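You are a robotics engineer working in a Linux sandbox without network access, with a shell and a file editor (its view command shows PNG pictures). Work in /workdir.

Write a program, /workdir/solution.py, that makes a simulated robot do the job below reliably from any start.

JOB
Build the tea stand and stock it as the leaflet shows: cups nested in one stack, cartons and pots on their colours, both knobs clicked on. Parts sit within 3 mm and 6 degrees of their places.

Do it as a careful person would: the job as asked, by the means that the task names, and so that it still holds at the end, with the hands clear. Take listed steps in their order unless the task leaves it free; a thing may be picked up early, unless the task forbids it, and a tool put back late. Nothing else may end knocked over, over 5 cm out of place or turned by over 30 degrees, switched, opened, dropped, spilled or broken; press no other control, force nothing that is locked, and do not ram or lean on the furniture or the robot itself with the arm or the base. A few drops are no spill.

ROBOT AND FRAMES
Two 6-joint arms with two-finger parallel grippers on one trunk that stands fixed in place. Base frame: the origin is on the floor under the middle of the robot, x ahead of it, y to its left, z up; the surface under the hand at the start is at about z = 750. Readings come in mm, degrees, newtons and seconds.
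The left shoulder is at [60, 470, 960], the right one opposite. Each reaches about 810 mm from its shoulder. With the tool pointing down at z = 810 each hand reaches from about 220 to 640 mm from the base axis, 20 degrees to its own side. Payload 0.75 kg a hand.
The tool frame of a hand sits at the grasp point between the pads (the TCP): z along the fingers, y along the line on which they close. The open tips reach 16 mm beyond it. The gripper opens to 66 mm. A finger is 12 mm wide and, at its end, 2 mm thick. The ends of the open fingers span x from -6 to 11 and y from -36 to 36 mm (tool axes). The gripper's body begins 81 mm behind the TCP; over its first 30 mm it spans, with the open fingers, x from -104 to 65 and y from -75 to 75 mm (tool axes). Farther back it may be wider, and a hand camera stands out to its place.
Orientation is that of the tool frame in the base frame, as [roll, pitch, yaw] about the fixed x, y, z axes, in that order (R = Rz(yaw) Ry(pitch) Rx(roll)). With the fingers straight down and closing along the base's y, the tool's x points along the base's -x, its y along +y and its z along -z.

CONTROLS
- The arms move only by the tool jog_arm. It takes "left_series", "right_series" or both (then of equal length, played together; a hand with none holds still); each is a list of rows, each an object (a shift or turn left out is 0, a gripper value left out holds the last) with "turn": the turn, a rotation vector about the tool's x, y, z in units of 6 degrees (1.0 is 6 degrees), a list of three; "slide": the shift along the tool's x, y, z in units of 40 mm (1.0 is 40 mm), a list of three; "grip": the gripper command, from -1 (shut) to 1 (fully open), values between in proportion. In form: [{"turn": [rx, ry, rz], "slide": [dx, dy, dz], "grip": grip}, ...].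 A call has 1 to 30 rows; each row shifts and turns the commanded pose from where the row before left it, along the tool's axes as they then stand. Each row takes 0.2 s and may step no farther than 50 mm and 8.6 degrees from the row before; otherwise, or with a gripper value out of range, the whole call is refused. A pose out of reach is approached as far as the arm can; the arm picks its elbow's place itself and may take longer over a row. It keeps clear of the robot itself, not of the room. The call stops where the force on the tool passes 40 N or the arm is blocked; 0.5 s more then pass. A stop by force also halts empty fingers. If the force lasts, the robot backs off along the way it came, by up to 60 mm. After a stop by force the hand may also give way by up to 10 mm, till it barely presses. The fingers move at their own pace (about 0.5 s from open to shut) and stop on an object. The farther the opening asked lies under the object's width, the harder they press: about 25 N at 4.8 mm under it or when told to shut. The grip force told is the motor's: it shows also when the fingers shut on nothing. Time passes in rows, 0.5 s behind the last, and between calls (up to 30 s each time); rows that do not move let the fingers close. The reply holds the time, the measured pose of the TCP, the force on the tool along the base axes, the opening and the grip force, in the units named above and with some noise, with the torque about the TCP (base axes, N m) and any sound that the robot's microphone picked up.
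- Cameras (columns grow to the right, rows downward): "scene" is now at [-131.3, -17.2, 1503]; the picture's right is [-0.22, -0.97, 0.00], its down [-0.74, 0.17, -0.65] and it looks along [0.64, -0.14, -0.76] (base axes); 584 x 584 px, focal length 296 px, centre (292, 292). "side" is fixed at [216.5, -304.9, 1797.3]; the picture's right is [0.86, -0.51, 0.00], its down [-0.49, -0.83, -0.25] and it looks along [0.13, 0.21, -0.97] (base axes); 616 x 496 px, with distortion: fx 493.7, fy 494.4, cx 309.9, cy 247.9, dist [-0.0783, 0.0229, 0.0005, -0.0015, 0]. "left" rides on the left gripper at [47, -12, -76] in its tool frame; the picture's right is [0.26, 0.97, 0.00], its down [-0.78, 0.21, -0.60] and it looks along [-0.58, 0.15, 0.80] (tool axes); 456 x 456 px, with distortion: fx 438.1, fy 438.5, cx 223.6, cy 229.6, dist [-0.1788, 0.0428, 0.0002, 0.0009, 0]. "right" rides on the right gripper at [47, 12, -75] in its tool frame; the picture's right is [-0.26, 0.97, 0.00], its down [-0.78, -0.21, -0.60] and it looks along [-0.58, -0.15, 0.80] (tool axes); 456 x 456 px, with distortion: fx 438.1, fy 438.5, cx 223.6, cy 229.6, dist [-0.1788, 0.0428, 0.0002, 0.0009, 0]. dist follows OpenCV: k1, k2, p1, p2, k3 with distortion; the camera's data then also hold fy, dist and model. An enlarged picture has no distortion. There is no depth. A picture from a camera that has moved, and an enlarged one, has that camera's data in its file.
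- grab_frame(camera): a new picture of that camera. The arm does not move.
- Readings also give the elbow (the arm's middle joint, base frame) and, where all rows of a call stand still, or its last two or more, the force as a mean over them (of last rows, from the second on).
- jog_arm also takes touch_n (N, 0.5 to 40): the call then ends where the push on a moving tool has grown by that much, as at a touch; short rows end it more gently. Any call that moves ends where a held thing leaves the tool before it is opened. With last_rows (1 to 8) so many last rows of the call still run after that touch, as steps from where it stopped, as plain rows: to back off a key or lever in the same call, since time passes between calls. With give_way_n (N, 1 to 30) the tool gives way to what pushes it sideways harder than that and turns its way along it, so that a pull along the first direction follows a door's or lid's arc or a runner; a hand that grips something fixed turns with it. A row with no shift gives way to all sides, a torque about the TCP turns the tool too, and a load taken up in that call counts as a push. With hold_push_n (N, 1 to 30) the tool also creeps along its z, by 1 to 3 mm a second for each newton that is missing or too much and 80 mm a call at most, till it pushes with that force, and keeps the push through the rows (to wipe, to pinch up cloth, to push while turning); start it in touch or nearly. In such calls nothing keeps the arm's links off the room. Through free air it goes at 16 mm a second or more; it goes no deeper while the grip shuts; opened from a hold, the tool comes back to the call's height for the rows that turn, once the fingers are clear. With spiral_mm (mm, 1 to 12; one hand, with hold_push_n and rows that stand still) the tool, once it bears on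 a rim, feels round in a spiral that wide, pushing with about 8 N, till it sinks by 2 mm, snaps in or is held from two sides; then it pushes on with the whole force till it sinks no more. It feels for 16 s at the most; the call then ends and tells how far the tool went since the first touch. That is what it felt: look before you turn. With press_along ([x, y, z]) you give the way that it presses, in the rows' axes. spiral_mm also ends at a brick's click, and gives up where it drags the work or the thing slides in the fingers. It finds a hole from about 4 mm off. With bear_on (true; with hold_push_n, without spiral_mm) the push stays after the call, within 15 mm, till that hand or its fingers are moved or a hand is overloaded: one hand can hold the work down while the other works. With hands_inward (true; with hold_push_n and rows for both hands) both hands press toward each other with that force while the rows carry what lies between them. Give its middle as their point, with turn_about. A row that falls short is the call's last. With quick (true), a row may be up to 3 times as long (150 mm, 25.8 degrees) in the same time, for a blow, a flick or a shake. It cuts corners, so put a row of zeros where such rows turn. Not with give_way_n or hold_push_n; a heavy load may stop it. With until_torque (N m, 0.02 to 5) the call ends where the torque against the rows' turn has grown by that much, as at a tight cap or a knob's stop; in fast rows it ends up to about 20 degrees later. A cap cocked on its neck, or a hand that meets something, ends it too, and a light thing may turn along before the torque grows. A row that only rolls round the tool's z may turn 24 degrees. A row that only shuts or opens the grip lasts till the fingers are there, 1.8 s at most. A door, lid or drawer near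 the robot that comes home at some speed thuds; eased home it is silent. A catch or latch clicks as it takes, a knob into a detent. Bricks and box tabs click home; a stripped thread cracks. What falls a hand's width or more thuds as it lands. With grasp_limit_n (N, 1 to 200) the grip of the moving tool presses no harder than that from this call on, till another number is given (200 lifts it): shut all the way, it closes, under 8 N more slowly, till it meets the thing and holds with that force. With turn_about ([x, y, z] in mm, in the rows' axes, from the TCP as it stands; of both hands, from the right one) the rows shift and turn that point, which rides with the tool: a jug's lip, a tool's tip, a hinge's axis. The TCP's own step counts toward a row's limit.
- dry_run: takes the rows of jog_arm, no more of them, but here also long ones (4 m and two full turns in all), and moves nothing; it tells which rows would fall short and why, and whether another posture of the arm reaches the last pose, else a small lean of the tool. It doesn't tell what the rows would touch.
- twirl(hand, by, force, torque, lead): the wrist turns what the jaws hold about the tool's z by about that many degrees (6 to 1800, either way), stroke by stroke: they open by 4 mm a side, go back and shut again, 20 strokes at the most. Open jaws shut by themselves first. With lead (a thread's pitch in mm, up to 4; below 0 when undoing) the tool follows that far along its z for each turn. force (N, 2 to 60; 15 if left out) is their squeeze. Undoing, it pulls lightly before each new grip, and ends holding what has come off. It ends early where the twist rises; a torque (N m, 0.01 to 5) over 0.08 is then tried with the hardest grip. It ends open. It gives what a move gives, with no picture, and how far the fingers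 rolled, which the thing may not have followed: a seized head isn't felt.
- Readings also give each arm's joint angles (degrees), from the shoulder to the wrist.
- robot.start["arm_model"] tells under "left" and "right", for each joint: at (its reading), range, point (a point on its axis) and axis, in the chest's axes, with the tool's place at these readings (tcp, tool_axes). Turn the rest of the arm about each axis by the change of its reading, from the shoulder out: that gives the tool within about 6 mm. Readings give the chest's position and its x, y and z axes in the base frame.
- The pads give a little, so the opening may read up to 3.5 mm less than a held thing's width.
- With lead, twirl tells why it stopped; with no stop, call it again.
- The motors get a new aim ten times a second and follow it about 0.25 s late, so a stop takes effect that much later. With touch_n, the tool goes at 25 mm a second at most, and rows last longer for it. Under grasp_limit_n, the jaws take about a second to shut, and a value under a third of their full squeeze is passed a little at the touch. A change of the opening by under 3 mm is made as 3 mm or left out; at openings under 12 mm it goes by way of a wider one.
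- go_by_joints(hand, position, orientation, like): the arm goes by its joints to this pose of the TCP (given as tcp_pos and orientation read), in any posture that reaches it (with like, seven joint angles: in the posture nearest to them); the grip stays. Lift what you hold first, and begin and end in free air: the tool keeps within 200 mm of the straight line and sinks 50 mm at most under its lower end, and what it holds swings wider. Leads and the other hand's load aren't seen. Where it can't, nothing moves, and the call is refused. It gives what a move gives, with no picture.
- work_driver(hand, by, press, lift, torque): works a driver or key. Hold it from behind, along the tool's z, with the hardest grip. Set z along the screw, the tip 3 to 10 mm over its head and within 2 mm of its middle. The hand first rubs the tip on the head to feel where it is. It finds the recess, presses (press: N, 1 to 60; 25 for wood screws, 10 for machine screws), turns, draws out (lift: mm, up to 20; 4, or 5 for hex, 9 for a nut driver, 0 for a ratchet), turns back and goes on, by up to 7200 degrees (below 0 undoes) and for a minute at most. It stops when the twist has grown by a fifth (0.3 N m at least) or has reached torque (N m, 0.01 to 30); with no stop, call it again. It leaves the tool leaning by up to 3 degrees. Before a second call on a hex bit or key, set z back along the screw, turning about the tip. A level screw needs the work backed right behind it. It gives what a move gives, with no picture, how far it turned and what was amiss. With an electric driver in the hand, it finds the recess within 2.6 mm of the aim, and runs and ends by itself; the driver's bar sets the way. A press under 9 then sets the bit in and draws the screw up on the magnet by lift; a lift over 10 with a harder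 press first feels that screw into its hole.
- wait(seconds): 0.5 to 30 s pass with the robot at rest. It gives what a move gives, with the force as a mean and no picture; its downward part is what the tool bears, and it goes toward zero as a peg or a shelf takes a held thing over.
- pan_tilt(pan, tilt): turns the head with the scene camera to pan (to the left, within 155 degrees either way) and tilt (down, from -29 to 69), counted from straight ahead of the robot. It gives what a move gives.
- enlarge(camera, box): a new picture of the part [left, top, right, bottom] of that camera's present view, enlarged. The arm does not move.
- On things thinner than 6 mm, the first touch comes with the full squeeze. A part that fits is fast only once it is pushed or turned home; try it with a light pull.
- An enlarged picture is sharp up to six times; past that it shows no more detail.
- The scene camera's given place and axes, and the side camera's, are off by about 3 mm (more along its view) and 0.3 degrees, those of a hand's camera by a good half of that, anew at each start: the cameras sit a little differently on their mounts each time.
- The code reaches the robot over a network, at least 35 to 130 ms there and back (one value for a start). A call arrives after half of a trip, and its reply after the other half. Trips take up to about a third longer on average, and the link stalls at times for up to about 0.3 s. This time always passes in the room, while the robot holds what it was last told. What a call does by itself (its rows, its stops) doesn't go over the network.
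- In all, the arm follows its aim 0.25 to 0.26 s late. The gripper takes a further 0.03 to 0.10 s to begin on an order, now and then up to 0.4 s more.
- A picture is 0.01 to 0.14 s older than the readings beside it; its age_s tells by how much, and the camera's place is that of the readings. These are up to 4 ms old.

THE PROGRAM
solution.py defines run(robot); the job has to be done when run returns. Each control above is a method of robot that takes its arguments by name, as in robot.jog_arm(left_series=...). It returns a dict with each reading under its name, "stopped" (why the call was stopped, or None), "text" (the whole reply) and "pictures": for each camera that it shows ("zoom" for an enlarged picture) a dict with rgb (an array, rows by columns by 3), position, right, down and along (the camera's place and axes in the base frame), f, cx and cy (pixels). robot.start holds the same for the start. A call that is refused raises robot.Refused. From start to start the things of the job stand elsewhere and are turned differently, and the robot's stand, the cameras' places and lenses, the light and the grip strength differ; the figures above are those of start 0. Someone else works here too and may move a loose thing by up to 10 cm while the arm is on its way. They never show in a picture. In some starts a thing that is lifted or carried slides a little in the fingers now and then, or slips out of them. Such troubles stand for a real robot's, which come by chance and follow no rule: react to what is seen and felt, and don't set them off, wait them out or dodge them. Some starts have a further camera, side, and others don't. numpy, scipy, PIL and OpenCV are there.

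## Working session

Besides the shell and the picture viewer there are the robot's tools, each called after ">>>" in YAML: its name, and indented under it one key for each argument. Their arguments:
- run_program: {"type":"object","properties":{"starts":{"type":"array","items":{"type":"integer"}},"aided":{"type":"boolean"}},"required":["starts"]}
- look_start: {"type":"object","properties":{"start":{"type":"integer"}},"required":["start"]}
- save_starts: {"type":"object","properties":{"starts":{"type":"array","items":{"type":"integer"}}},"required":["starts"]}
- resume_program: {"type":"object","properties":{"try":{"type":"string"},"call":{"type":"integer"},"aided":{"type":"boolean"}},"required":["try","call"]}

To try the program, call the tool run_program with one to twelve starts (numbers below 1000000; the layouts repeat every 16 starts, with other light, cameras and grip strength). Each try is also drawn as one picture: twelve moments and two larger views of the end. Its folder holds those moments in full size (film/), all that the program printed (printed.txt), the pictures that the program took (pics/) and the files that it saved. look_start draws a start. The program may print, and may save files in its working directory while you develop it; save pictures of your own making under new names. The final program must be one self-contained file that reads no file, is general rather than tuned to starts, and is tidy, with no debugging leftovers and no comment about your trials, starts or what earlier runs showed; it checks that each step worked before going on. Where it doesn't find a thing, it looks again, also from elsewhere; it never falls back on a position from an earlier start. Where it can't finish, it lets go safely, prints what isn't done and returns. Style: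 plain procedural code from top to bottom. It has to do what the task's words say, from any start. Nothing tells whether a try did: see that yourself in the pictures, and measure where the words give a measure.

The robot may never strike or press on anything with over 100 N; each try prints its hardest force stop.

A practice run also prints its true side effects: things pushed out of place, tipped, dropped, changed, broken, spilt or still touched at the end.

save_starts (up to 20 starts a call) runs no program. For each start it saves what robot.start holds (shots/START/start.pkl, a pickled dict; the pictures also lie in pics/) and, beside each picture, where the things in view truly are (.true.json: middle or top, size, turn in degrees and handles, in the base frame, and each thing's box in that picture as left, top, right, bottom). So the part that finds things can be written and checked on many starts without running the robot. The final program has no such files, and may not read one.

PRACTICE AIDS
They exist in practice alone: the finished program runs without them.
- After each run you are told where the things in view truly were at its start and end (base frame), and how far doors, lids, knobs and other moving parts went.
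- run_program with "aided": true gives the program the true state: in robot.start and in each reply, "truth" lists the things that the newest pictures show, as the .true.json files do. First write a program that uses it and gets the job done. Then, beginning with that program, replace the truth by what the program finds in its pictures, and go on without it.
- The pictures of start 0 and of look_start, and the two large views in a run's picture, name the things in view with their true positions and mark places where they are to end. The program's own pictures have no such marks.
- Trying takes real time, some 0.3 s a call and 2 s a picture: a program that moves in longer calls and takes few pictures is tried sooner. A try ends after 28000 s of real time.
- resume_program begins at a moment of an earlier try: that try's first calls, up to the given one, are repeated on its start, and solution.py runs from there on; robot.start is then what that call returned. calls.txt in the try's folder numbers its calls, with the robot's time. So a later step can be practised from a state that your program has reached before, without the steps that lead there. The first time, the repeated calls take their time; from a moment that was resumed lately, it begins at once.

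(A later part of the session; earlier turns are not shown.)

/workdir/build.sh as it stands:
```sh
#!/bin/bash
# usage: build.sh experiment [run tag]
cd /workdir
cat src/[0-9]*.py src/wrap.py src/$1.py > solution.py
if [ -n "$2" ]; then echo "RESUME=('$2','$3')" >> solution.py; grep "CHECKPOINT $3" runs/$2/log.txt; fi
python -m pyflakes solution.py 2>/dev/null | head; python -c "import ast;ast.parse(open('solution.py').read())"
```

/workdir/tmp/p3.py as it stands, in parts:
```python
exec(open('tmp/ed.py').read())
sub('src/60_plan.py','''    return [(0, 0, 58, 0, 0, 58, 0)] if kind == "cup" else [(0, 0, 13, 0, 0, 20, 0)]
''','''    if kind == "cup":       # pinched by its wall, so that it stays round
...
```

>>> run_program:
  starts: [3,10]

```text
start 3: the program ran to its end; ended at 313 s after 247 calls; force stops 0; side effects: none; picture: runs/039_start3/film.png
truly, at the start (base frame, mm): stand base middle [471.0, 13.0, 768.0], turned -89.0 degrees; long wall middle [378.0, 13.0, 783.0], turned -89.0 degrees; long wall middle [325.0, 12.0, 783.0], turned -89.0 degrees; short divider middle [524.0, -191.0, 788.0], turned -89.0 degrees; short divider middle [524.0, -231.0, 788.0], turned -89.0 degrees; tall end panel middle [524.0, -271.0, 833.0], turned -89.0 degrees; tall end panel middle [525.0, -311.0, 833.0], turned -89.0 degrees; top rail middle [574.0, 14.0, 776.0], turned -89.0 degrees; small tea cup middle [337.0, 327.0, 786.0], turned -89.0 degrees; small tea cup middle [437.0, 328.0, 786.0], turned -89.0 degrees; small tea cup middle [539.0, 340.0, 786.0], turned 78.0 degrees; small tea cup middle [333.0, 234.0, 786.0], turned -89.0 degrees; small tea cup middle [428.0, 235.0, 786.0], turned -89.0 degrees; tea carton middle [420.0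, -241.0, 794.0], turned 98.0 degrees; tea carton middle [417.0, -323.0, 794.0], turned 116.0 degrees; tea carton middle [402.0, -192.0, 794.0], turned -89.0 degrees
truly, at the end (base frame, mm): stand base middle [471.0, 13.0, 768.0], turned -89.0 degrees; long wall middle [378.0, 13.0, 783.0], turned -89.0 degrees; long wall middle [325.0, 12.0, 783.0], turned -89.0 degrees; short divider middle [524.0, -191.0, 788.0], turned -89.0 degrees; short divider middle [524.0, -231.0, 788.0], turned -89.0 degrees; tall end panel middle [524.0, -271.0, 833.0], turned -89.0 degrees; tall end panel middle [525.0, -311.0, 833.0], turned -89.0 degrees; top rail middle [574.0, 14.0, 776.0], turned -89.0 degrees; small tea cup middle [337.0, 327.0, 786.0], turned -89.0 degrees; small tea cup middle [434.0, 329.0, 786.0], turned -90.0 degrees; small tea cup middle [540.0, 339.0, 786.0], turned 79.0 degrees; small tea cup middle [327.0, 236.0, 786.0], turned -96.0 degrees; small tea cup middle [428.0, 236.0, 786.0], turned -90.0 degrees; tea carton middle [420.0, -241.0, 794.0], turned 98.0 degrees; tea carton middle [417.0, -323.0, 794.0], turned 116.0 degrees; tea carton middle [402.0, -192.0, 794.0], turned -89.0 degrees
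ERR call cap

start 10: the program ran to its end; ended at 327 s after 263 calls; force stops 0; side effects: none; picture: runs/039_start10/film.png
truly, at the start (base frame, mm): stand base middle [534.0, -90.0, 768.0], turned -90.0 degrees; long wall middle [441.0, -90.0, 783.0], turned -90.0 degrees; long wall middle [388.0, -90.0, 783.0], turned -90.0 degrees; short divider middle [585.0, -295.0, 788.0], turned -90.0 degrees; short divider middle [585.0, -335.0, 788.0], turned -90.0 degrees; tall end panel middle [585.0, -375.0, 833.0], turned -90.0 degrees; tall end panel middle [585.0, -415.0, 833.0], turned -90.0 degrees; top rail middle [637.0, -90.0, 776.0], turned -90.0 degrees; small tea cup middle [371.0, 228.0, 786.0], turned -56.0 degrees; small tea cup middle [503.0, 225.0, 786.0], turned -90.0 degrees; small tea cup middle [602.0, 193.0, 786.0], turned -73.0 degrees; small tea cup middle [398.0, 132.0, 786.0], turned -90.0 degrees; small tea cup middle [493.0, 132.0, 786.0], turned -90.0 degrees; tea carton middle [450.0, -380.0, 794.0], turned 90.0 degrees; tea carton middle [387.0, -416.0, 794.0], turned 8.0 degrees; tea carton middle [463.0, -295.0, 794.0], turned -90.0 degrees
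truly, at the end (base frame, mm): stand base middle [535.0, -90.0, 768.0], turned -91.0 degrees; long wall middle [441.0, -90.0, 783.0], turned -90.0 degrees; long wall middle [388.0, -90.0, 783.0], turned -90.0 degrees; short divider middle [585.0, -295.0, 788.0], turned -90.0 degrees; short divider middle [585.0, -335.0, 788.0], turned -90.0 degrees; tall end panel middle [585.0, -375.0, 833.0], turned -90.0 degrees; tall end panel middle [585.0, -415.0, 833.0], turned -90.0 degrees; top rail middle [637.0, -90.0, 776.0], turned -90.0 degrees; small tea cup middle [371.0, 228.0, 786.0], turned -56.0 degrees; small tea cup middle [533.0, -1.0, 819.0], turned -67.0 degrees; small tea cup middle [609.0, 197.0, 786.0], turned -74.0 degrees; small tea cup middle [398.0, 132.0, 786.0], turned -90.0 degrees; small tea cup middle [536.0, 0.0, 808.0], turned -157.0 degrees; tea carton middle [450.0, -380.0, 794.0], turned 90.0 degrees; tea carton middle [387.0, -416.0, 794.0], turned 8.0 degrees; tea carton middle [463.0, -295.0, 794.0], turned -90.0 degrees
```

```bash
cd /workdir; sed -i "s#sub('src/#sub('#" tmp/p3.py; python tmp/p3.py && ./build.sh e19 && grep -c 'pinched' solution.py; ls *.py; head -c 600 dev.py; export OMP_NUM_THREADS=1 OPENBLAS_NUM_THREADS=1; (python tmp/t_plan.py 0 1 2 3 4 5 6 7 > tmp/pl_a.txt 2>&1 &  python tmp/t_plan.py 8 9 10 11 12 13 14 15 > tmp/pl_b.txt 2>&1; wait); cat tmp/pl_a.txt tmp/pl_b.txt | grep -oE '^[0-9]+ [0-9]+|cup:[^ ]*( +-?[0-9]+\][^ ]*)*' | tr '\n' ' ' | sed -E 's/ ([0-9]+ [0-9]+) cup/\n\1 cup/g'
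```

```text
1
dev.py
mont.py
solution.py
import glob,pickle,time,sys,os
for _f in sorted(glob.glob('/workdir/src/[0-9]*.py')):
    exec(compile(open(_f).read(),_f,'exec'))
from PIL import Image
np.set_printoptions(precision=2,suppress=True,linewidth=170)
def draw(view,groups,s=1.5,gain=None):
    im=view['rgb'].astype(float); gain=gain or 230/np.percentile(im,98)
    im=cv2.resize((255*np.clip(im*gain/255,0,1)**.85).astype(np.uint8),None,fx=s,fy=s,interpolation=cv2.INTER_CUBIC)
    for g in groups:
        if g['view'] is view:
            for p,ok in zip(g['pixels'],g.get('good',np.ones(len(g['pixels']),bool))):
                cv2.0 10 cup:r0.3@0,58/16 cup:r0.9@0,58/23 cup:l1.1@0,58/31 cup:l1.1@0,58/31 cup:l1.2@0,58/31
1 8 cup:l0.4@0,58/23 cup:l1.1@0,58/31 cup:l1.1@0,58/31 cup:l1.1@0,58/31 cup:l1.2@0,58/31
2 9 cup:r0.3@0,58/16 cup:r1.1@0,58/31 cup:l1.1@0,58/31 cup:l1.2@0,58/31 cup:l1.4@0,58/31
3 7 cup:l0.0@0,58/7 cup:l0.4@0,58/7 cup:l0.4@0,58/7 cup:l0.4@0,58/7 cup:l0.5@0,58/7
4 11 cup:l0.0@0,58/7 cup:l0.5@0,58/7 cup:l0.5@0,58/7 cup:l0.6@0,58/10 cup:l0.6@0,58/10
5 7 cup:r0.7@0,58/23 cup:r1.2@0,58/31 cup:l1.4@0,58/38 cup:l1.5@0,58/38 cup:l1.6@0,58/38
6 8 cup:l0.0@0,58/7 cup:l0.5@0,58/7 cup:l0.5@0,58/7 cup:l0.5@0,58/7 cup:l0.6@0,58/10
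7 8 cup:l0.0@0,58/7 cup:l0.4@0,58/7 cup:l0.5@0,58/7 cup:l0.5@0,58/7 cup:l0.6@0,58/10
8 8 cup:l0.0@0,58/7 cup:l0.4@0,58/7 cup:l0.4@0,58/7 cup:l0.4@0,58/7 cup:l0.4@0,58/7
9 6 cup:l0.0@0,58/7 cup:l0.5@0,58/7 cup:l0.4@0,58/7 cup:l0.5@0,58/7 cup:l0.4@0,58/7
10 7 cup:l0.6@0,58/23 cup:l1.1@0,58/31 cup:l1.1@0,58/31 cup:l1.1@0,58/31 cup:l1.3@0,58/31
11 7 cup:l0.0@0,58/7 cup:l0.4@0,58/7 cup:l0.4@0,58/7 cup:l0.4@0,58/7 cup:l0.4@0,58/7
12 11 cup:r2.1@0,58/45 cup:Rl2.5@0,58/7[ cup:Rl2.5@0,58/7[ cup:Rl2.5@0,58/7[ cup:Rl2.5@0,58/7[
13 8 cup:l0.1@0,58/16 cup:l0.7@0,58/16 cup:l0.7@0,58/16 cup:l0.9@0,58/23 cup:l0.9@0,58/23
14 8 cup:l0.1@0,58/10 cup:l0.6@0,58/16 cup:l0.7@0,58/16 cup:l0.7@0,58/16 cup:l0.9@0,58/23
15 16 cup:l0.0@0,58/7 cup:l0.4@0,58/7 cup:l0.4@0,58/7 cup:l0.5@0,58/7 cup:l0.5@0,58/7 
```

>>> run_program:
  starts: [3,10]

```text
start 3: the program ran to its end; ended at 249 s after 198 calls; force stops 0; side effects: none; picture: runs/040_start3/film.png
truly, at the start (base frame, mm): stand base middle [471.0, 13.0, 768.0], turned -89.0 degrees; long wall middle [378.0, 13.0, 783.0], turned -89.0 degrees; long wall middle [325.0, 12.0, 783.0], turned -89.0 degrees; short divider middle [524.0, -191.0, 788.0], turned -89.0 degrees; short divider middle [524.0, -231.0, 788.0], turned -89.0 degrees; tall end panel middle [524.0, -271.0, 833.0], turned -89.0 degrees; tall end panel middle [525.0, -311.0, 833.0], turned -89.0 degrees; top rail middle [574.0, 14.0, 776.0], turned -89.0 degrees; small tea cup middle [337.0, 327.0, 786.0], turned -89.0 degrees; small tea cup middle [437.0, 328.0, 786.0], turned -89.0 degrees; small tea cup middle [539.0, 340.0, 786.0], turned 78.0 degrees; small tea cup middle [333.0, 234.0, 786.0], turned -89.0 degrees; small tea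 cup middle [428.0, 235.0, 786.0], turned -89.0 degrees; tea carton middle [420.0, -241.0, 794.0], turned 98.0 degrees; tea carton middle [417.0, -323.0, 794.0], turned 116.0 degrees; tea carton middle [402.0, -192.0, 794.0], turned -89.0 degrees
truly, at the end (base frame, mm): stand base middle [471.0, 14.0, 768.0], turned -89.0 degrees; long wall middle [378.0, 13.0, 783.0], turned -89.0 degrees; long wall middle [325.0, 12.0, 783.0], turned -89.0 degrees; short divider middle [524.0, -191.0, 788.0], turned -89.0 degrees; short divider middle [524.0, -231.0, 788.0], turned -89.0 degrees; tall end panel middle [524.0, -271.0, 833.0], turned -89.0 degrees; tall end panel middle [525.0, -311.0, 833.0], turned -89.0 degrees; top rail middle [574.0, 14.0, 776.0], turned -89.0 degrees; small tea cup middle [337.0, 327.0, 786.0], turned -89.0 degrees; small tea cup middle [437.0, 328.0, 786.0], turned -89.0 degrees; small tea cup middle [469.0, 105.0, 804.0], turned 65.0 degrees; small tea cup middle [333.0, 234.0, 786.0], turned -89.0 degrees; small tea cup middle [469.0, 105.0, 820.0], turned -92.0 degrees; tea carton middle [420.0, -241.0, 794.0], turned 98.0 degrees; tea carton middle [417.0, -323.0, 794.0], turned 116.0 degrees; tea carton middle [402.0, -192.0, 794.0], turned -89.0 degrees

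start 10: the program ran to its end; ended at 205 s after 170 calls; force stops 0; side effects: none; picture: runs/040_start10/film.png
truly, at the start (base frame, mm): stand base middle [534.0, -90.0, 768.0], turned -90.0 degrees; long wall middle [441.0, -90.0, 783.0], turned -90.0 degrees; long wall middle [388.0, -90.0, 783.0], turned -90.0 degrees; short divider middle [585.0, -295.0, 788.0], turned -90.0 degrees; short divider middle [585.0, -335.0, 788.0], turned -90.0 degrees; tall end panel middle [585.0, -375.0, 833.0], turned -90.0 degrees; tall end panel middle [585.0, -415.0, 833.0], turned -90.0 degrees; top rail middle [637.0, -90.0, 776.0], turned -90.0 degrees; small tea cup middle [371.0, 228.0, 786.0], turned -56.0 degrees; small tea cup middle [503.0, 225.0, 786.0], turned -90.0 degrees; small tea cup middle [602.0, 193.0, 786.0], turned -73.0 degrees; small tea cup middle [398.0, 132.0, 786.0], turned -90.0 degrees; small tea cup middle [493.0, 132.0, 786.0], turned -90.0 degrees; tea carton middle [450.0, -380.0, 794.0], turned 90.0 degrees; tea carton middle [387.0, -416.0, 794.0], turned 8.0 degrees; tea carton middle [463.0, -295.0, 794.0], turned -90.0 degrees
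truly, at the end (base frame, mm): stand base middle [534.0, -90.0, 768.0], turned -90.0 degrees; long wall middle [441.0, -90.0, 783.0], turned -90.0 degrees; long wall middle [388.0, -90.0, 783.0], turned -90.0 degrees; short divider middle [585.0, -295.0, 788.0], turned -90.0 degrees; short divider middle [585.0, -335.0, 788.0], turned -90.0 degrees; tall end panel middle [585.0, -375.0, 833.0], turned -90.0 degrees; tall end panel middle [585.0, -415.0, 833.0], turned -90.0 degrees; top rail middle [637.0, -90.0, 776.0], turned -90.0 degrees; small tea cup middle [371.0, 228.0, 786.0], turned -56.0 degrees; small tea cup middle [503.0, 225.0, 786.0], turned -90.0 degrees; small tea cup middle [534.0, -1.0, 804.0], turned -73.0 degrees; small tea cup middle [398.0, 132.0, 786.0], turned -90.0 degrees; small tea cup middle [534.0, -1.0, 820.0], turned -136.0 degrees; tea carton middle [450.0, -380.0, 794.0], turned 90.0 degrees; tea carton middle [387.0, -416.0, 794.0], turned 8.0 degrees; tea carton middle [463.0, -295.0, 794.0], turned -90.0 degrees
```

```bash
cd /workdir; . tmp/fn.sh; show 040_start10 58 175 175; looks 040_start10 110 165 4
```

```text
[58] l 1 d [-1.9 0.5 -7.1] mv [-1. -0.5 -6. ] off [2.4 0.1 5.3] w 20.0 g 0.1 s 5.0 F [3 -1 3] 
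[59] l 1 d [-1.3 0.8 -4.4] mv [-0.7 0.7 -4.1] off [3. 0. 5.6] w 20.0 g 0.0 s 4.9 F [1 0 2] 
[60] l 1 d [-0.8 0. -3. ] mv [-1.1 0.5 -2.9] off [2.7 0.5 5.7] w 20.0 g 0.0 s 5.0 F [2 -1 3] 
[61] l 1 d [0. -0.3 -2.8] mv [-0.4 0.1 -4. ] off [2.3 0.9 4.6] w 20.0 g 0.0 s 3.8 F [1 1 3] 
[64] look 14 s0.96 r0.97 l0.93 corr 0.6 
[65] l 1 d [0.3 -0.4 -6.7] mv [0. 0.1 -7.4] off [1.9 1.4 3.8] w 20.0 g 0.1 s 3.8 F [-2 2 3] 
[66] l 1 d [0.5 -0.6 -3.3] mv [0.9 -0.5 -3. ] off [2.3 1.6 4.2] w 20.0 g 0.0 s 4.1 F [-2 1 4] 
[67] l 1 d [-0.3 -0.2 -2. ] mv [-0.2 -1.3 -1.7] off [2.4 0.4 4.5] w 20.0 g 0.1 s 4.4 F [1 -1 4] 
[68] l 1 d [0.1 1. -2. ] mv [-0.9 0.1 -1.9] off [1.4 -0.4 4.6] w 20.0 g 0.1 s 4.5 F [-2 0 3] 
[69] l 1 d [0.9 0.6 -1.3] mv [0. 0.9 -1.6] off [0.6 -0.1 4.2] w 20.0 g 0.1 s 4.2 F [0 1 3] 
[70] grasp off [-0.3 -0.5 -1.7] w 1.6
[71] l 1 d [3.7 -1.6 54. ] mv [-3.2 2. 32. ] off [-5.7 2.8 -18.6] w 1.6 g 26.3 s -18.7 F [1 0 -5] 
[72] l 1 d [-0.2 0. 8.2] mv [0.2 -0.8 9.3] off [-5.3 2. -17.5] w 1.6 g 26.3 s -17.6 F [1 0 -6] 
[75] look 15 s0.95 r0.97 l0.91 corr 0.1 slip [0.3 0.3 -0. -0.2 -0.6 -0.4] 0.95[48, 88, 61] at 
[75] PICK cup 4 True 1.6
[76] l 2 d [-5.6 2. 25.9] mv [-4.8 -0.6 25.6] off [-4.6 -0.6 -17.9] w 1.6 g 26.2 s -17.9 F [0 0 -4] [4.85 202.52 49.25 -0.5 2.44 -0.48]
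[77] l 12 d [-66.9 -195.8 0. ] mv [-61.3 -193.4 18.3] off [-1.5 0.8 0.4] w 1.6 g 26.4 s 0.4 F [-12 11 -1] [-2.35 0.52 67.28 0.05 0.34 -0.16]
[78] l 1 d [0.1 -0.1 -30. ] mv [2.8 -2.2 -24.6] off [1.1 -1.2 5.8] w 1.6 g 26.2 s 5.1 F [2 -2 3] [1.66 -1.16 42.8 -0.21 -0.36 -0.19]
[81] look 16 s0.95 r0.92 l0.88 corr 1.7 slip [-0.2 0.3 0.4 0.2 -0.1 -0.2] 0.92[47, 87, 66] at [0.82 -1.5 41.64 -0.07 -0.39 -0.47] 
[82] l 1 d [-0.2 1.5 -0. ] mv [-1.1 0.4 -2.1] off [0.2 -2.3 3.7] w 1.6 g 26.4 s 3.1 F [-6 7 1] [-0.7 -1.38 39.58 -0.07 0.01 -0.27]
[83] l 1 d [0.3 0.5 -10.1] mv [0.4 -0.4 -7.7] off [0.3 -3.2 6.1] w 1.6 g 26.2 s 5.0 F [2 -2 3] [-0.25 -1.62 31.92 -0.07 0.01 -0.37]
[84] l 1 d [0.1 0.7 -6.6] mv [0.8 1.1 -6. ] off [1. -2.9 6.7] w 1.6 g 26.6 s 5.0 F [1 -2 3] [0.85 -0.06 25.86 0.13 -0.2 0.31]
[85] l 1 d [-0.7 -0. -4. ] mv [-0.4 0.4 -5.4] off [1.2 -2.4 5.2] w 1.6 g 25.9 s 4.0 F [3 -3 4] [-0.12 0.45 20.33 0.31 0.21 0.29]
[86] l 1 d [0.1 -0.4 -3. ] mv [0.1 -0.1 -2.4] off [1.2 -2.1 5.9] w 1.6 g 26.0 s 4.6 F [4 -3 2] [-0.01 0.29 17.98 0.22 0.21 0.25]
[87] l 1 d [-0. -0.2 -1.3] mv [-0.3 0.4 -3.1] off [1. -1.5 4.1] w 1.6 g 25.8 s 2.8 F [-1 1 2] [-0.5 0.72 14.86 0.31 0.31 0.29]
[87] lower 17.0 True [-0.5 0.72 14.86 0.31 0.31 0.29]
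[90] look 17 s0.96 r0.94 l0.92 corr 0.6 slip [-0.2 0.1 0.3 0. 0. -0.1] 0.88[42, 98, 63] at [-0.7 0.32 14.91 0.27 0.4 0.15] 
[91] l 1 d [0.3 -0.3 -2. ] mv [-0.1 -0.6 -1.7] off [0.6 -1.9 4.3] w 1.6 g 26.0 s 3.1 F [3 -3 3] [-0.56 -0.48 13.31 0.09 0.3 0.08]
[92] l 1 d [0.4 0.3 -1.4] mv [0.2 0. -0.7] off [0.4 -2.2 5.1] w 1.6 g 25.7 s 3.9 F [-2 2 3] [-0.37 -0.42 12.62 0.09 0.3 0.08]
[93] l 1 d [0.2 0.2 -1.5] mv [-0.2 0. -2.3] off [0. -2.3 4.2] w 1.6 g 26.1 s 3.0 F [-3 2 3] [-0.61 -0.46 10.33 0.09 0.3 -0.02]
[94] l 1 d [0.4 0.1 0. ] mv [1.2 0.8 -1.7] off [0.8 -1.7 2.5] w 1.6 g 26.0 s 1.3 F [5 -5 4] [0.67 1.09 8.46 0.47 0.01 -0.07]
[95] l 1 d [-0.7 -0.7 -0.1] mv [-1.8 -0.2 -1.4] off [-0.3 -1.2 1.2] w 1.6 g 25.9 s 0.0 F [-12 11 1] [-1.55 0.12 7.24 0.18 0.5 0.02]
[96] l 1 d [1.2 -0.2 0. ] mv [0. -0.3 -0.3] off [-1.4 -1.3 0.9] w 1.6 g 25.7 s -0.3 F [-8 7 1] [-1.49 -0.28 6.99 0.09 0.5 -0.02]
[97] l 1 d [0.8 -0. 0.1] mv [2. -0.4 -0.1] off [-0.3 -1.7 0.7] w 1.6 g 26.2 s -0.5 F [3 -4 2] [1.31 -0.11 6.88 0.11 -0.2 -0.12]
[98] l 1 d [-1.1 0.3 -0. ] mv [-1. 0.3 -2.8] off [-0.2 -1.7 -2.1] w 1.6 g 26.2 s -3.3 F [5 -6 0] [0.04 -0.06 4.11 0.11 -0. -0.12]
[98] lower 10.5 True [0.04 -0.06 4.11 0.11 -0. -0.12]
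[99] l 1 d [-1.5 1.4 -8.3] mv [-0.8 0.8 -0.3] off [0.5 -2.4 5.9] w 1.6 g 25.9 s 4.7 F [-8 8 3] [-1.25 0.73 3.75 0.29 0.3 -0.04]
[99] lower 3.5 True [-1.25 0.73 3.75 0.29 0.3 -0.04]
[100] l 1 d [0.6 -0.6 -1.4] mv [0.1 -0.1 -0.1] off [0.1 -1.9 7.2] w 1.6 g 26.0 s 5.9 F [-14 13 5] [-1.13 0.66 3.65 0.29 0.3 -0.04]
[101] l 1 d [0.5 -0.5 -1.3] mv [0.9 -0.9 -3.2] off [0.5 -2.3 5.3] w 1.6 g 25.8 s 4.1 F [0 0 3] [0.18 -0.16 0.55 0.11 0.1 -0.11]
[101] lower 2.5 True [0.18 -0.16 0.55 0.11 0.1 -0.11]
[101] ENTER (0, 0) [0.18 -0.16 0.55 0.11 0.1 -0.11]
[104] look 18 s0.96 r0.94 l0.92 corr 0.5 slip [0. -0.8 0. -0.6 -0.1 -0.1] 0.90[34, 78, 63] at [0.54 -1.18 0.95 -0.53 -0.01 -0.23] 
[104] SEAT True
[104] release [0.54 -1.18 0.95 -0.53 -0.01 -0.23]
[106] l 1 d [2.9 -1.9 43.2] mv [-1.2 2. 19.1] off [-3.4 1.4 -19.6] w 17.7 g 0.0 s -20.8 F [4 -5 -5] 
[107] l 1 d [-0.1 0.8 8.9] mv [-0.3 0.8 8.3] off [-3.6 1.5 -20.2] w 17.7 g 0.2 s -21.4 F [1 -1 -4] 
[110] look 19 s0.95 r0.94 l0.90 corr 0.7 
[110] AFTER True [0.13 0.18 0.07 0.28 0.44 -0.02]
[110] CARRY True
[110] FILL 0 cup True
[110] PLAN cup cup 2 left cost 1.1 at [0. -29. 58.] w2 along [0.51 -0.04 -0.86]
[112] l 1 d [-2.8 1.1 18.1] mv [0.6 -0.6 34. ] off [0.7 -0.6 1. ] w 20.7 g 0.0 s -0.2 F [-15 13 -1] 
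[113] l 13 d [-58.5 72.6 -0.3] mv [-57.2 75.3 -10.6] off [1.7 1.3 -9.7] w 20.7 g 0.0 s -10.9 F [10 -9 -2] 
[114] l 2 d [-0.1 -0.2 -40. ] mv [1.9 -1.2 -23.1] off [3.4 0.2 7.1] w 20.7 g 0.1 s 5.2 F [2 -1 4] 
[117] look 20 s0.93 r0.92 l0.92 corr 0.3 
[118] l 1 d [-3.1 -0.2 0. ] mv [-3.2 0.3 -3.4] off [3.3 0.8 3.7] w 20.7 g 0.1 s 1.8 F [1 0 0] 
[119] l 1 d [-0.2 -0.2 -13.2] mv [-0.3 -0.5 -10.3] off [3.1 0.5 6.6] w 20.7 g 0.1 s 4.6 F [2 0 4] 
[120] l 1 d [0.1 0. -8.3] mv [0.2 -0.3 -7.8] off [3.1 0.2 7.1] w 20.7 g 0.1 s 4.8 F [2 -1 4] 
[121] l 1 d [0.1 0.2 -4.8] mv [0. 0.1 -4.3] off [3. 0.1 7.6] w 20.7 g 0.1 s 4.9 F [3 0 5] 
[122] l 1 d [0.1 0. -3. ] mv [0.2 0.2 -3.6] off [3.1 0.2 7. ] w 20.7 g 0.2 s 4.3 F [1 -1 4] 
[123] l 1 d [-0.1 -0.1 -2.8] mv [-0.3 -0.3 -3.8] off [2.9 0.1 6. ] w 20.7 g 0.1 s 3.3 F [1 0 2] 
[126] look 21 s0.93 r0.90 l0.98 corr 0.4 
[127] l 1 d [0.1 -0.1 -7.1] mv [1.1 -0.7 -6.1] off [3.8 -0.6 7.1] w 20.7 g 0.0 s 4.4 F [2 -1 4] 
[128] l 1 d [-0.7 0.6 -4.4] mv [0.3 1.1 -4.7] off [4.8 -0. 6.7] w 20.7 g 0.1 s 4.3 F [2 0 3] 
[129] l 1 d [-0.8 -0.6 -2.2] mv [-2. 0.1 -4. ] off [3.6 0.7 5. ] w 20.7 g 0.1 s 2.5 F [-2 2 2] 
[130] l 1 d [1.1 -0.5 -1.3] mv [0.7 -1.5 -0.7] off [3.2 -0.3 5.6] w 20.7 g 0.2 s 3.2 F [0 1 4] 
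[131] grasp off [0.4 -0.9 0.3] w 1.8
[132] l 1 d [2.8 -2.4 51.7] mv [-2.4 3.2 31.4] off [-1.1 5.3 -14.6] w 1.6 g 25.7 s -17.0 F [0 0 -6] 
[133] l 1 d [-0. 0.1 8.7] mv [0.1 0.7 9.4] off [-1. 5.9 -13.9] w 1.6 g 26.0 s -16.3 F [2 -1 -6] 
[136] look 22 s0.95 r0.87 l0.88 corr 0.4 slip [1.6 -0.4 -0.3 -0.5 -0.5 -0.9] 0.86[22, 67, 60] at 
[136] PICK cup 2 True 1.6
[137] l 3 d [-1.1 6.2 49.4] mv [-3.3 3. 48.7] off [-2.9 2.9 -14.3] w 1.6 g 26.1 s -16.8 F [0 0 -6] [-144.68 27.77 59.19 -0.27 1.52 45.08]
[138] l 12 d [26.3 -119.4 35.8] mv [25.1 -124.9 48.9] off [-4.3 -1.7 -0.1] w 1.6 g 25.8 s -2.5 F [-14 13 -3] [-1.12 -4.88 107.67 -0.28 0.23 0.28]
[139] l 1 d [0.2 -0.1 -30. ] mv [2.8 -2.8 -22.6] off [-1.6 -4.4 7.3] w 1.6 g 25.2 s 4.7 F [0 -2 4] [3.46 -3.76 85.11 -0.17 -0.39 0.27]
[142] look 23 s0.95 r0.94 l0.94 corr 0.6 slip [-0.2 -0.1 -0.3 0.2 -0.1 0.1] 0.93[2, 67, 65] at [3.21 -4.18 84.01 -0.17 -0.47 0.3 ] 
[143] l 1 d [2.2 4.5 -0. ] mv [1.8 4.5 -8. ] off [-1.9 -4.5 -0.7] w 1.6 g 26.3 s 0.6 F [6 -7 2] [-0.1 -0.28 76.03 -0.04 0.12 -0.25]
[144] l 1 d [-0. 0.2 -12.4] mv [-0.2 1.5 -7.1] off [-2.1 -3.2 4.5] w 1.6 g 26.2 s 5.2 F [2 -3 3] [-1.65 0.31 68.96 -0.03 0.22 -0.25]
[145] l 1 d [0.3 -0.8 -7.6] mv [0.5 -1.2 -5.8] off [-1.8 -3.5 6.3] w 1.6 g 26.0 s 5.7 F [1 -2 4] [0.1 0.1 63.14 -0.06 -0.17 -0.26]
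[146] l 1 d [-0.2 0.3 -5.1] mv [0.2 -0.3 -4.8] off [-1.5 -4.1 6.6] w 1.6 g 25.7 s 5.2 F [1 -2 3] [0.45 0.14 58.36 -0.06 -0.17 -0.26]
[147] l 1 d [-0.2 0.2 -3. ] mv [0.1 0.2 -2.9] off [-1.2 -4.1 6.7] w 1.6 g 25.7 s 5.3 F [0 0 3] [0.1 0.24 55.44 -0.13 0.03 -0.31]
[148] l 1 d [-0.1 -0. -2.9] mv [0.3 0.2 -2.7] off [-0.8 -3.9 6.9] w 1.6 g 25.9 s 5.6 F [1 -2 4] [0.06 0.6 52.75 -0.13 0.03 -0.31]
[149] l 1 d [-0.3 -0.1 -1.2] mv [-1.2 0. -3.6] off [-1.7 -3.8 4.5] w 1.6 g 25.8 s 3.2 F [2 -2 4] [-0.73 -0.72 49.04 -0.37 0.16 -0.26]
[150] l 1 d [0.8 -0.2 -0.1] mv [-0. 0.3 -1.7] off [-2.5 -3.3 2.9] w 1.6 g 26.7 s 1.5 F [0 -1 2] [-0.87 -0.59 47.34 -0.38 0.06 -0.26]
[150] lower 51.9 True [-0.87 -0.59 47.34 -0.38 0.06 -0.26]
[151] l 1 d [0.2 -0.1 -12.6] mv [0.9 -0.8 -9.4] off [-1.8 -4. 6.1] w 1.6 g 25.4 s 4.6 F [0 -3 3] [0.47 -0.11 37.99 -0.31 -0.14 -0.21]
[152] l 1 d [-0.3 0.4 -12. ] mv [-0.3 0.7 -11.8] off [-1.8 -3.7 6.3] w 1.6 g 26.3 s 4.6 F [1 -2 3] [-0.38 -0. 26.22 -0.3 -0.14 -0.11]
[153] l 1 d [0. -0.2 -10.7] mv [0.3 -0.3 -10.8] off [-1.5 -3.8 6.1] w 1.6 g 26.0 s 4.5 F [2 -3 3] [0.25 0.09 15.43 -0.32 -0.34 -0.11]
[154] l 1 d [-0.2 0.2 -5.8] mv [-0.1 0.7 -6.3] off [-1.4 -3.2 5.6] w 1.6 g 26.0 s 4.3 F [-3 2 3] [-0.32 0.45 9.19 -0.24 -0.45 -0.07]
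[155] l 1 d [-0.1 -0.4 -3. ] mv [0.2 0.2 -1.8] off [-1.1 -2.7 6.8] w 1.6 g 26.4 s 5.4 F [1 -2 3] [-0.64 0.76 7.41 -0.22 -0.25 -0.06]
[156] l 1 d [-0.2 -0.5 -2.1] mv [-0.8 0.2 -4.5] off [-1.7 -1.9 4.4] w 1.6 g 26.2 s 3.8 F [-6 6 2] [-1.7 -0.09 2.82 -0.44 0.07 0.09]
[157] l 1 d [0.7 -0.8 -0. ] mv [0.2 -1.1 0.1] off [-2.2 -2.2 4.5] w 1.6 g 25.7 s 3.9 F [-4 4 3] [-0.23 -0.72 2.81 -0.65 -0.31 0.19]
[157] lower 2.5 True [-0.23 -0.72 2.81 -0.65 -0.31 0.19]
[157] ENTER (0, 0) [-0.23 -0.72 2.81 -0.65 -0.31 0.19]
[160] look 24 s0.96 r0.93 l0.93 corr 0.2 slip [-0.7 0.1 -0.5 0.1 0.8 0.1] 0.92[0, 27, 32] at [-0.77 -0.65 2.38 -0.57 0.48 0.15] 
[160] SEAT True
[160] release [-0.92 -0.01 2.38 -0.57 0.48 0.15]
[162] l 1 d [2.6 -2.7 43.7] mv [1.7 0.4 18.9] off [-2.6 1.1 -20.5] w 17.7 g 0.0 s -21.2 F [1 0 -6] 
[163] l 1 d [-0.2 0.3 9. ] mv [-0. 0.2 8.6] off [-2.4 1. -20.9] w 17.7 g 0.0 s -21.5 F [1 -1 -6] 
[166] look 25 s0.96 r0.93 l0.97 corr 0.5 
[166] AFTER True [-0.3 0.13 2.19 0.09 0.39 -0. ]
[166] CARRY True
[166] FILL 1 cup True
[168] l 1 d [-2.8 0.4 -15.9] mv [-0.9 0.2 1.8] off [-0.9 0.2 -1.2] w 65.8 g 0.1 s -1.9 F [-11 11 0] 
[169] l 26 d [-102.9 319.7 149.5] mv [-103.7 315.9 147.9] off [1.2 -1.3 -5.2] w 65.8 g 0.0 s -5.9 F [11 -1 0] 
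[170] look 26 l0.96 corr 0.5 
[(110, 19), (126, 21), (136, 22), (160, 24)]
```

View /workdir/tmp/a.jpg

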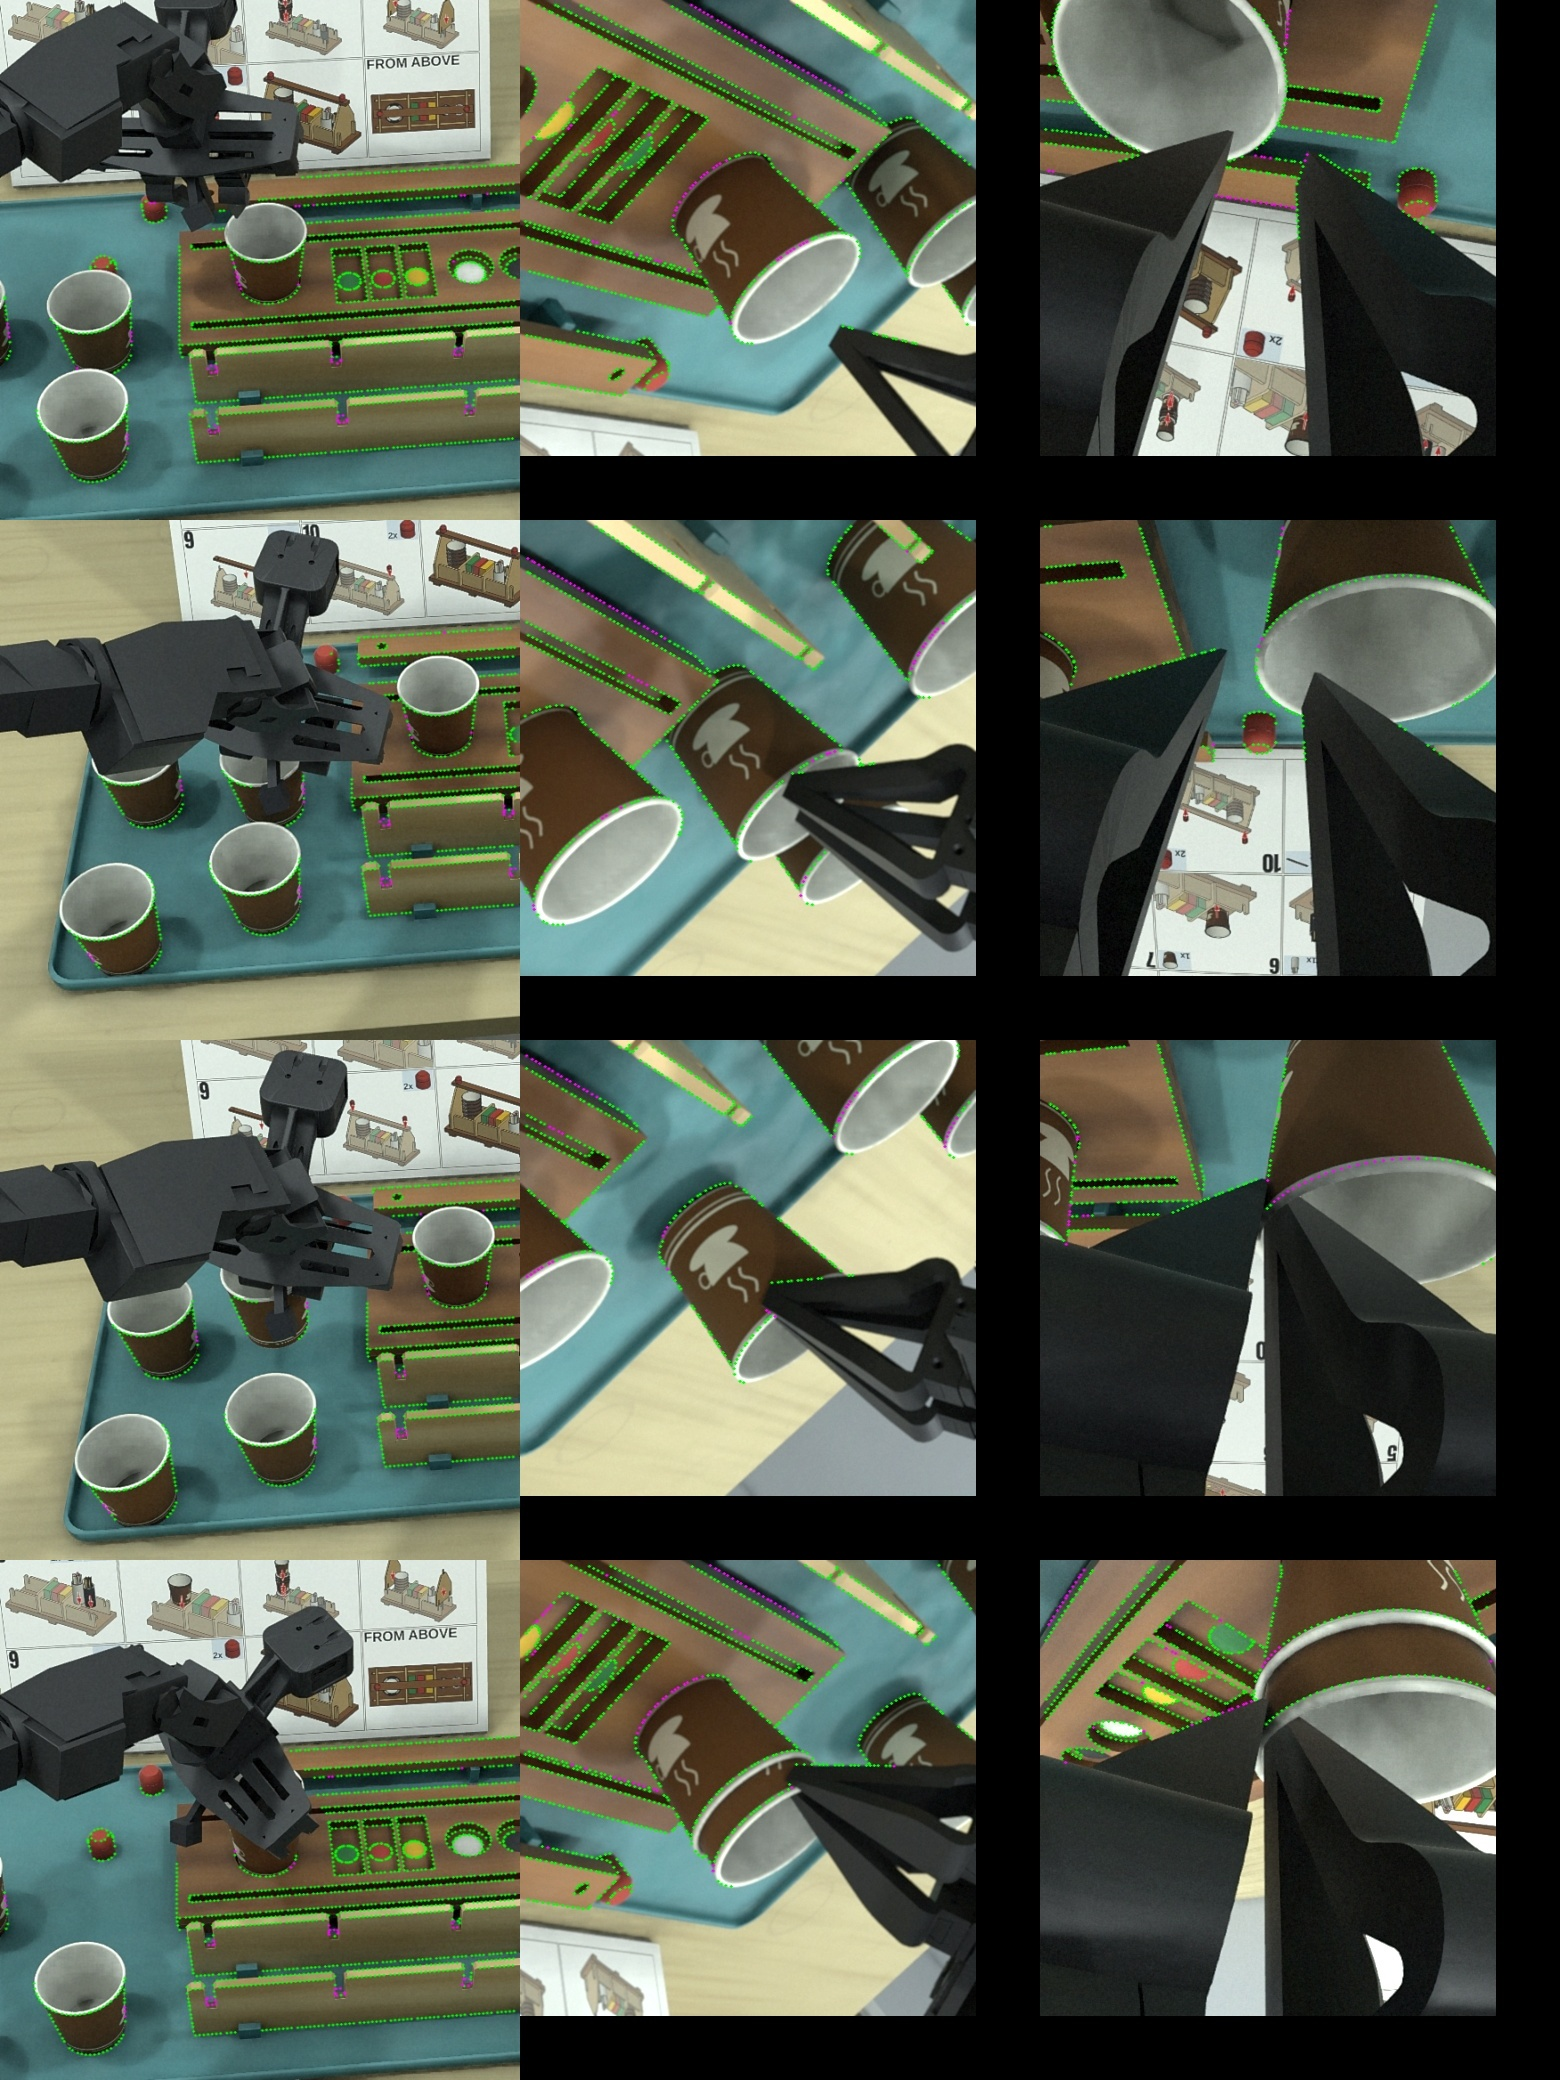

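```bash
cd /workdir; . tmp/fn.sh; brief 040_start3 50 200 175; show 040_start3 178 192 175
```

```text
[52] look 13 s0.88 r0.79 l0.70 corr 0.5 POOR [('cup 2', (0.08), 253)]
[53] PICK cup 2 False 20.5
[53] CARRY False
[56] look 14 l0.94 corr 0.3 
[59] look 15 l0.96 corr 0.1 
[62] look 16 l0.98 corr 0.4 
[66] look 17 l0.93 corr 0.4 
[68] look 18 r0.92 corr 0.4 
[71] look 19 r0.94 corr 0.2 
[73] look 20 r0.96 corr 0.1 
[77] look 21 r0.96 corr 0.2 
[80] look 22 s0.96 s0.96 s0.91 
[80] SEARCH missing []
[80] PLAN cup cup 5 left cost 0.0 at [0. -29. 58.] w2 along [0.06 0.1 -0.99]
[85] look 23 s0.94 r0.90 l1.00 corr 0.8 
[95] look 24 s0.95 r0.94 l0.99 corr 0.3 
[102] grasp off [-0.6 -0.2 -3. ] w 1.7
[107] look 25 s0.96 r0.85 l0.98 corr 0.1 slip [-0.6 0.1 0.1 0.2 -0.4 0.8] 0.92[43, 79, 67] at 
[107] PICK cup 5 True 1.7
[113] look 26 s0.96 r0.92 l0.93 corr 1.3 slip [-0. -0.3 0.4 -0.1 -0.1 0.1] 0.90[40, 81, 60] at [2.21 -4.29 40.44 -0.74 -0.39 -0.28] 
[118] lower 17.0 True [-0.43 0.05 15.94 0.18 0.18 -0.02]
[121] look 27 s0.96 r0.92 l0.93 corr 0.4 slip [-0.1 0. 0.1 0. 0. 0. ] 0.85[34, 83, 55] at [-0.34 -0.02 16.36 0.16 0.18 0.02] 
[125] lower 10.5 True [-0.33 0.43 8.38 0.15 0.08 0.2 ]
[128] lower 3.5 True [-1.43 0.33 3.61 0.16 0.18 0.19]
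[129] lower 2.5 True [-0.6 0.18 2.7 0.15 -0.02 0.08]
[129] ENTER (0, 0) [-0.6 0.18 2.7 0.15 -0.02 0.08]
[132] look 28 s0.96 r0.90 l0.94 corr 0.3 slip [0.1 -0.2 -0.4 -0.3 -0. -0. ] 0.90[24, 58, 67] at [-0.71 -0.03 2.46 -0.19 -0.02 0.05] 
[132] SEAT True
[132] release [-0.71 -0.03 2.46 -0.19 -0.02 0.05]
[138] look 29 s0.95 r0.93 l0.94 corr 0.4 
[138] AFTER True [-0.93 0.01 0.18 -0.68 0.05 -0.01]
[138] CARRY True
[138] FILL 0 cup True
[138] PLAN cup cup 2 left cost 0.4 at [0. 29. 58.] w2 along [-0.06 -0.11 -0.99]
[145] look 30 s0.93 r0.92 l0.93 corr 0.2 
[154] look 31 s0.94 r0.90 l0.96 corr 0.3 
[160] grasp off [-0.5 0.3 -2.4] w 1.3
[164] look 32 s0.93 r0.94 l0.97 corr 0.2 slip [-0.7 -0. 0.1 -0.6 -0.3 -0.9] 0.99[68, 82, 28] at 
[164] PICK cup 2 True 1.3
[170] look 33 s0.95 r0.93 l0.96 corr 0.4 slip [-0.1 0.1 -0.3 0.1 0.1 0. ] 0.96[48, 73, 24] at [2.93 0.45 80.66 -0.58 -0.16 0.37] 
[177] lower 52.3 True [0.53 0.37 49.26 0.23 -0.44 -0.04]
[185] lower 2.5 True [0.03 -0.14 2.62 0.22 -0.43 -0.16]
[185] ENTER (0, 0) [0.03 -0.14 2.62 0.22 -0.43 -0.16]
[188] look 34 s0.97 r0.93 l1.00 corr 0.3 slip [0.6 -0.4 0.4 -0.4 -0.5 0.1] 1.00[19, 50, 19] at [0.42 -0.82 3.13 -0.15 -0.98 -0.07] 
[188] SEAT True
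[188] release [0.93 -0.42 3.13 -0.15 -0.98 -0.07]
[194] look 35 s0.95 r0.90 l0.93 corr 0.3 
[194] AFTER True [0.23 -0.04 1.15 -0.39 0.01 0. ]
[194] CARRY True
[194] FILL 1 cup True
[198] look 36 l0.96 corr 0.3 
[178] l 1 d [-0.2 -0.1 -12. ] mv [0.9 -0.7 -8.3] off [1.5 -0.3 3.2] w 1.3 g 24.8 s 5.6 F [0 -2 3] [2.07 0.22 40.96 0.24 -0.74 0.14]
[179] l 1 d [-1. 0.5 -12. ] mv [-1.6 1.4 -11.9] off [0.9 0.6 3.3] w 1.3 g 25.1 s 5.1 F [2 -1 3] [-0.27 0.81 29.04 0.33 -0.63 -0.1 ]
[180] l 1 d [0.2 -0.6 -12. ] mv [0.4 -0.4 -11.9] off [1.2 0.9 3.4] w 1.3 g 24.6 s 4.9 F [1 -1 4] [0.23 0.69 17.15 0.33 -0.63 -0.13]
[181] l 1 d [-0.3 -0.2 -6.6] mv [0.5 -0.4 -5.9] off [2. 0.6 4.1] w 1.3 g 24.6 s 5.1 F [1 0 4] [0.89 0.6 11.26 0.33 -0.63 -0.04]
[182] l 1 d [-0.7 0. -4. ] mv [-1.4 0.3 -5.3] off [1.3 0.9 2.8] w 1.3 g 25.4 s 3.7 F [-6 5 2] [-1.06 0.08 6.03 0.22 -0.13 -0.04]
[183] l 1 d [0.8 -0.4 -1.6] mv [1.4 -1. -0.7] off [1.9 0.3 3.7] w 1.3 g 25.5 s 4.6 F [-1 1 3] [1.04 -0.11 5.31 0.22 -0.53 -0.15]
[184] l 1 d [-0.8 0.5 -1.5] mv [-0.4 0.4 -1.8] off [2.2 0.2 3.4] w 1.3 g 25.0 s 4.3 F [4 0 2] [0.49 0.05 3.52 0.22 -0.53 -0.16]
[185] l 1 d [-0.2 0.1 -1.3] mv [-0.4 0. -0.9] off [2.1 0.1 3.8] w 1.3 g 24.6 s 4.7 F [3 -1 3] [0.03 -0.14 2.62 0.22 -0.43 -0.16]
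[185] lower 2.5 True [0.03 -0.14 2.62 0.22 -0.43 -0.16]
[185] ENTER (0, 0) [0.03 -0.14 2.62 0.22 -0.43 -0.16]
[188] look 34 s0.97 r0.93 l1.00 corr 0.3 slip [0.6 -0.4 0.4 -0.4 -0.5 0.1] 1.00[19, 50, 19] at [0.42 -0.82 3.13 -0.15 -0.98 -0.07] 
[188] SEAT True
[188] release [0.93 -0.42 3.13 -0.15 -0.98 -0.07]
[190] l 1 d [3.6 -2.3 40.1] mv [-2.3 0.7 20.2] off [-3.3 3.3 -16.3] w 18.2 g 0.1 s -15.4 F [1 0 -6] 
[191] l 1 d [-0. 0.3 5.9] mv [0.3 -0.5 6.6] off [-3. 2.4 -15.6] w 18.2 g 0.0 s -14.7 F [0 0 -4] 
```

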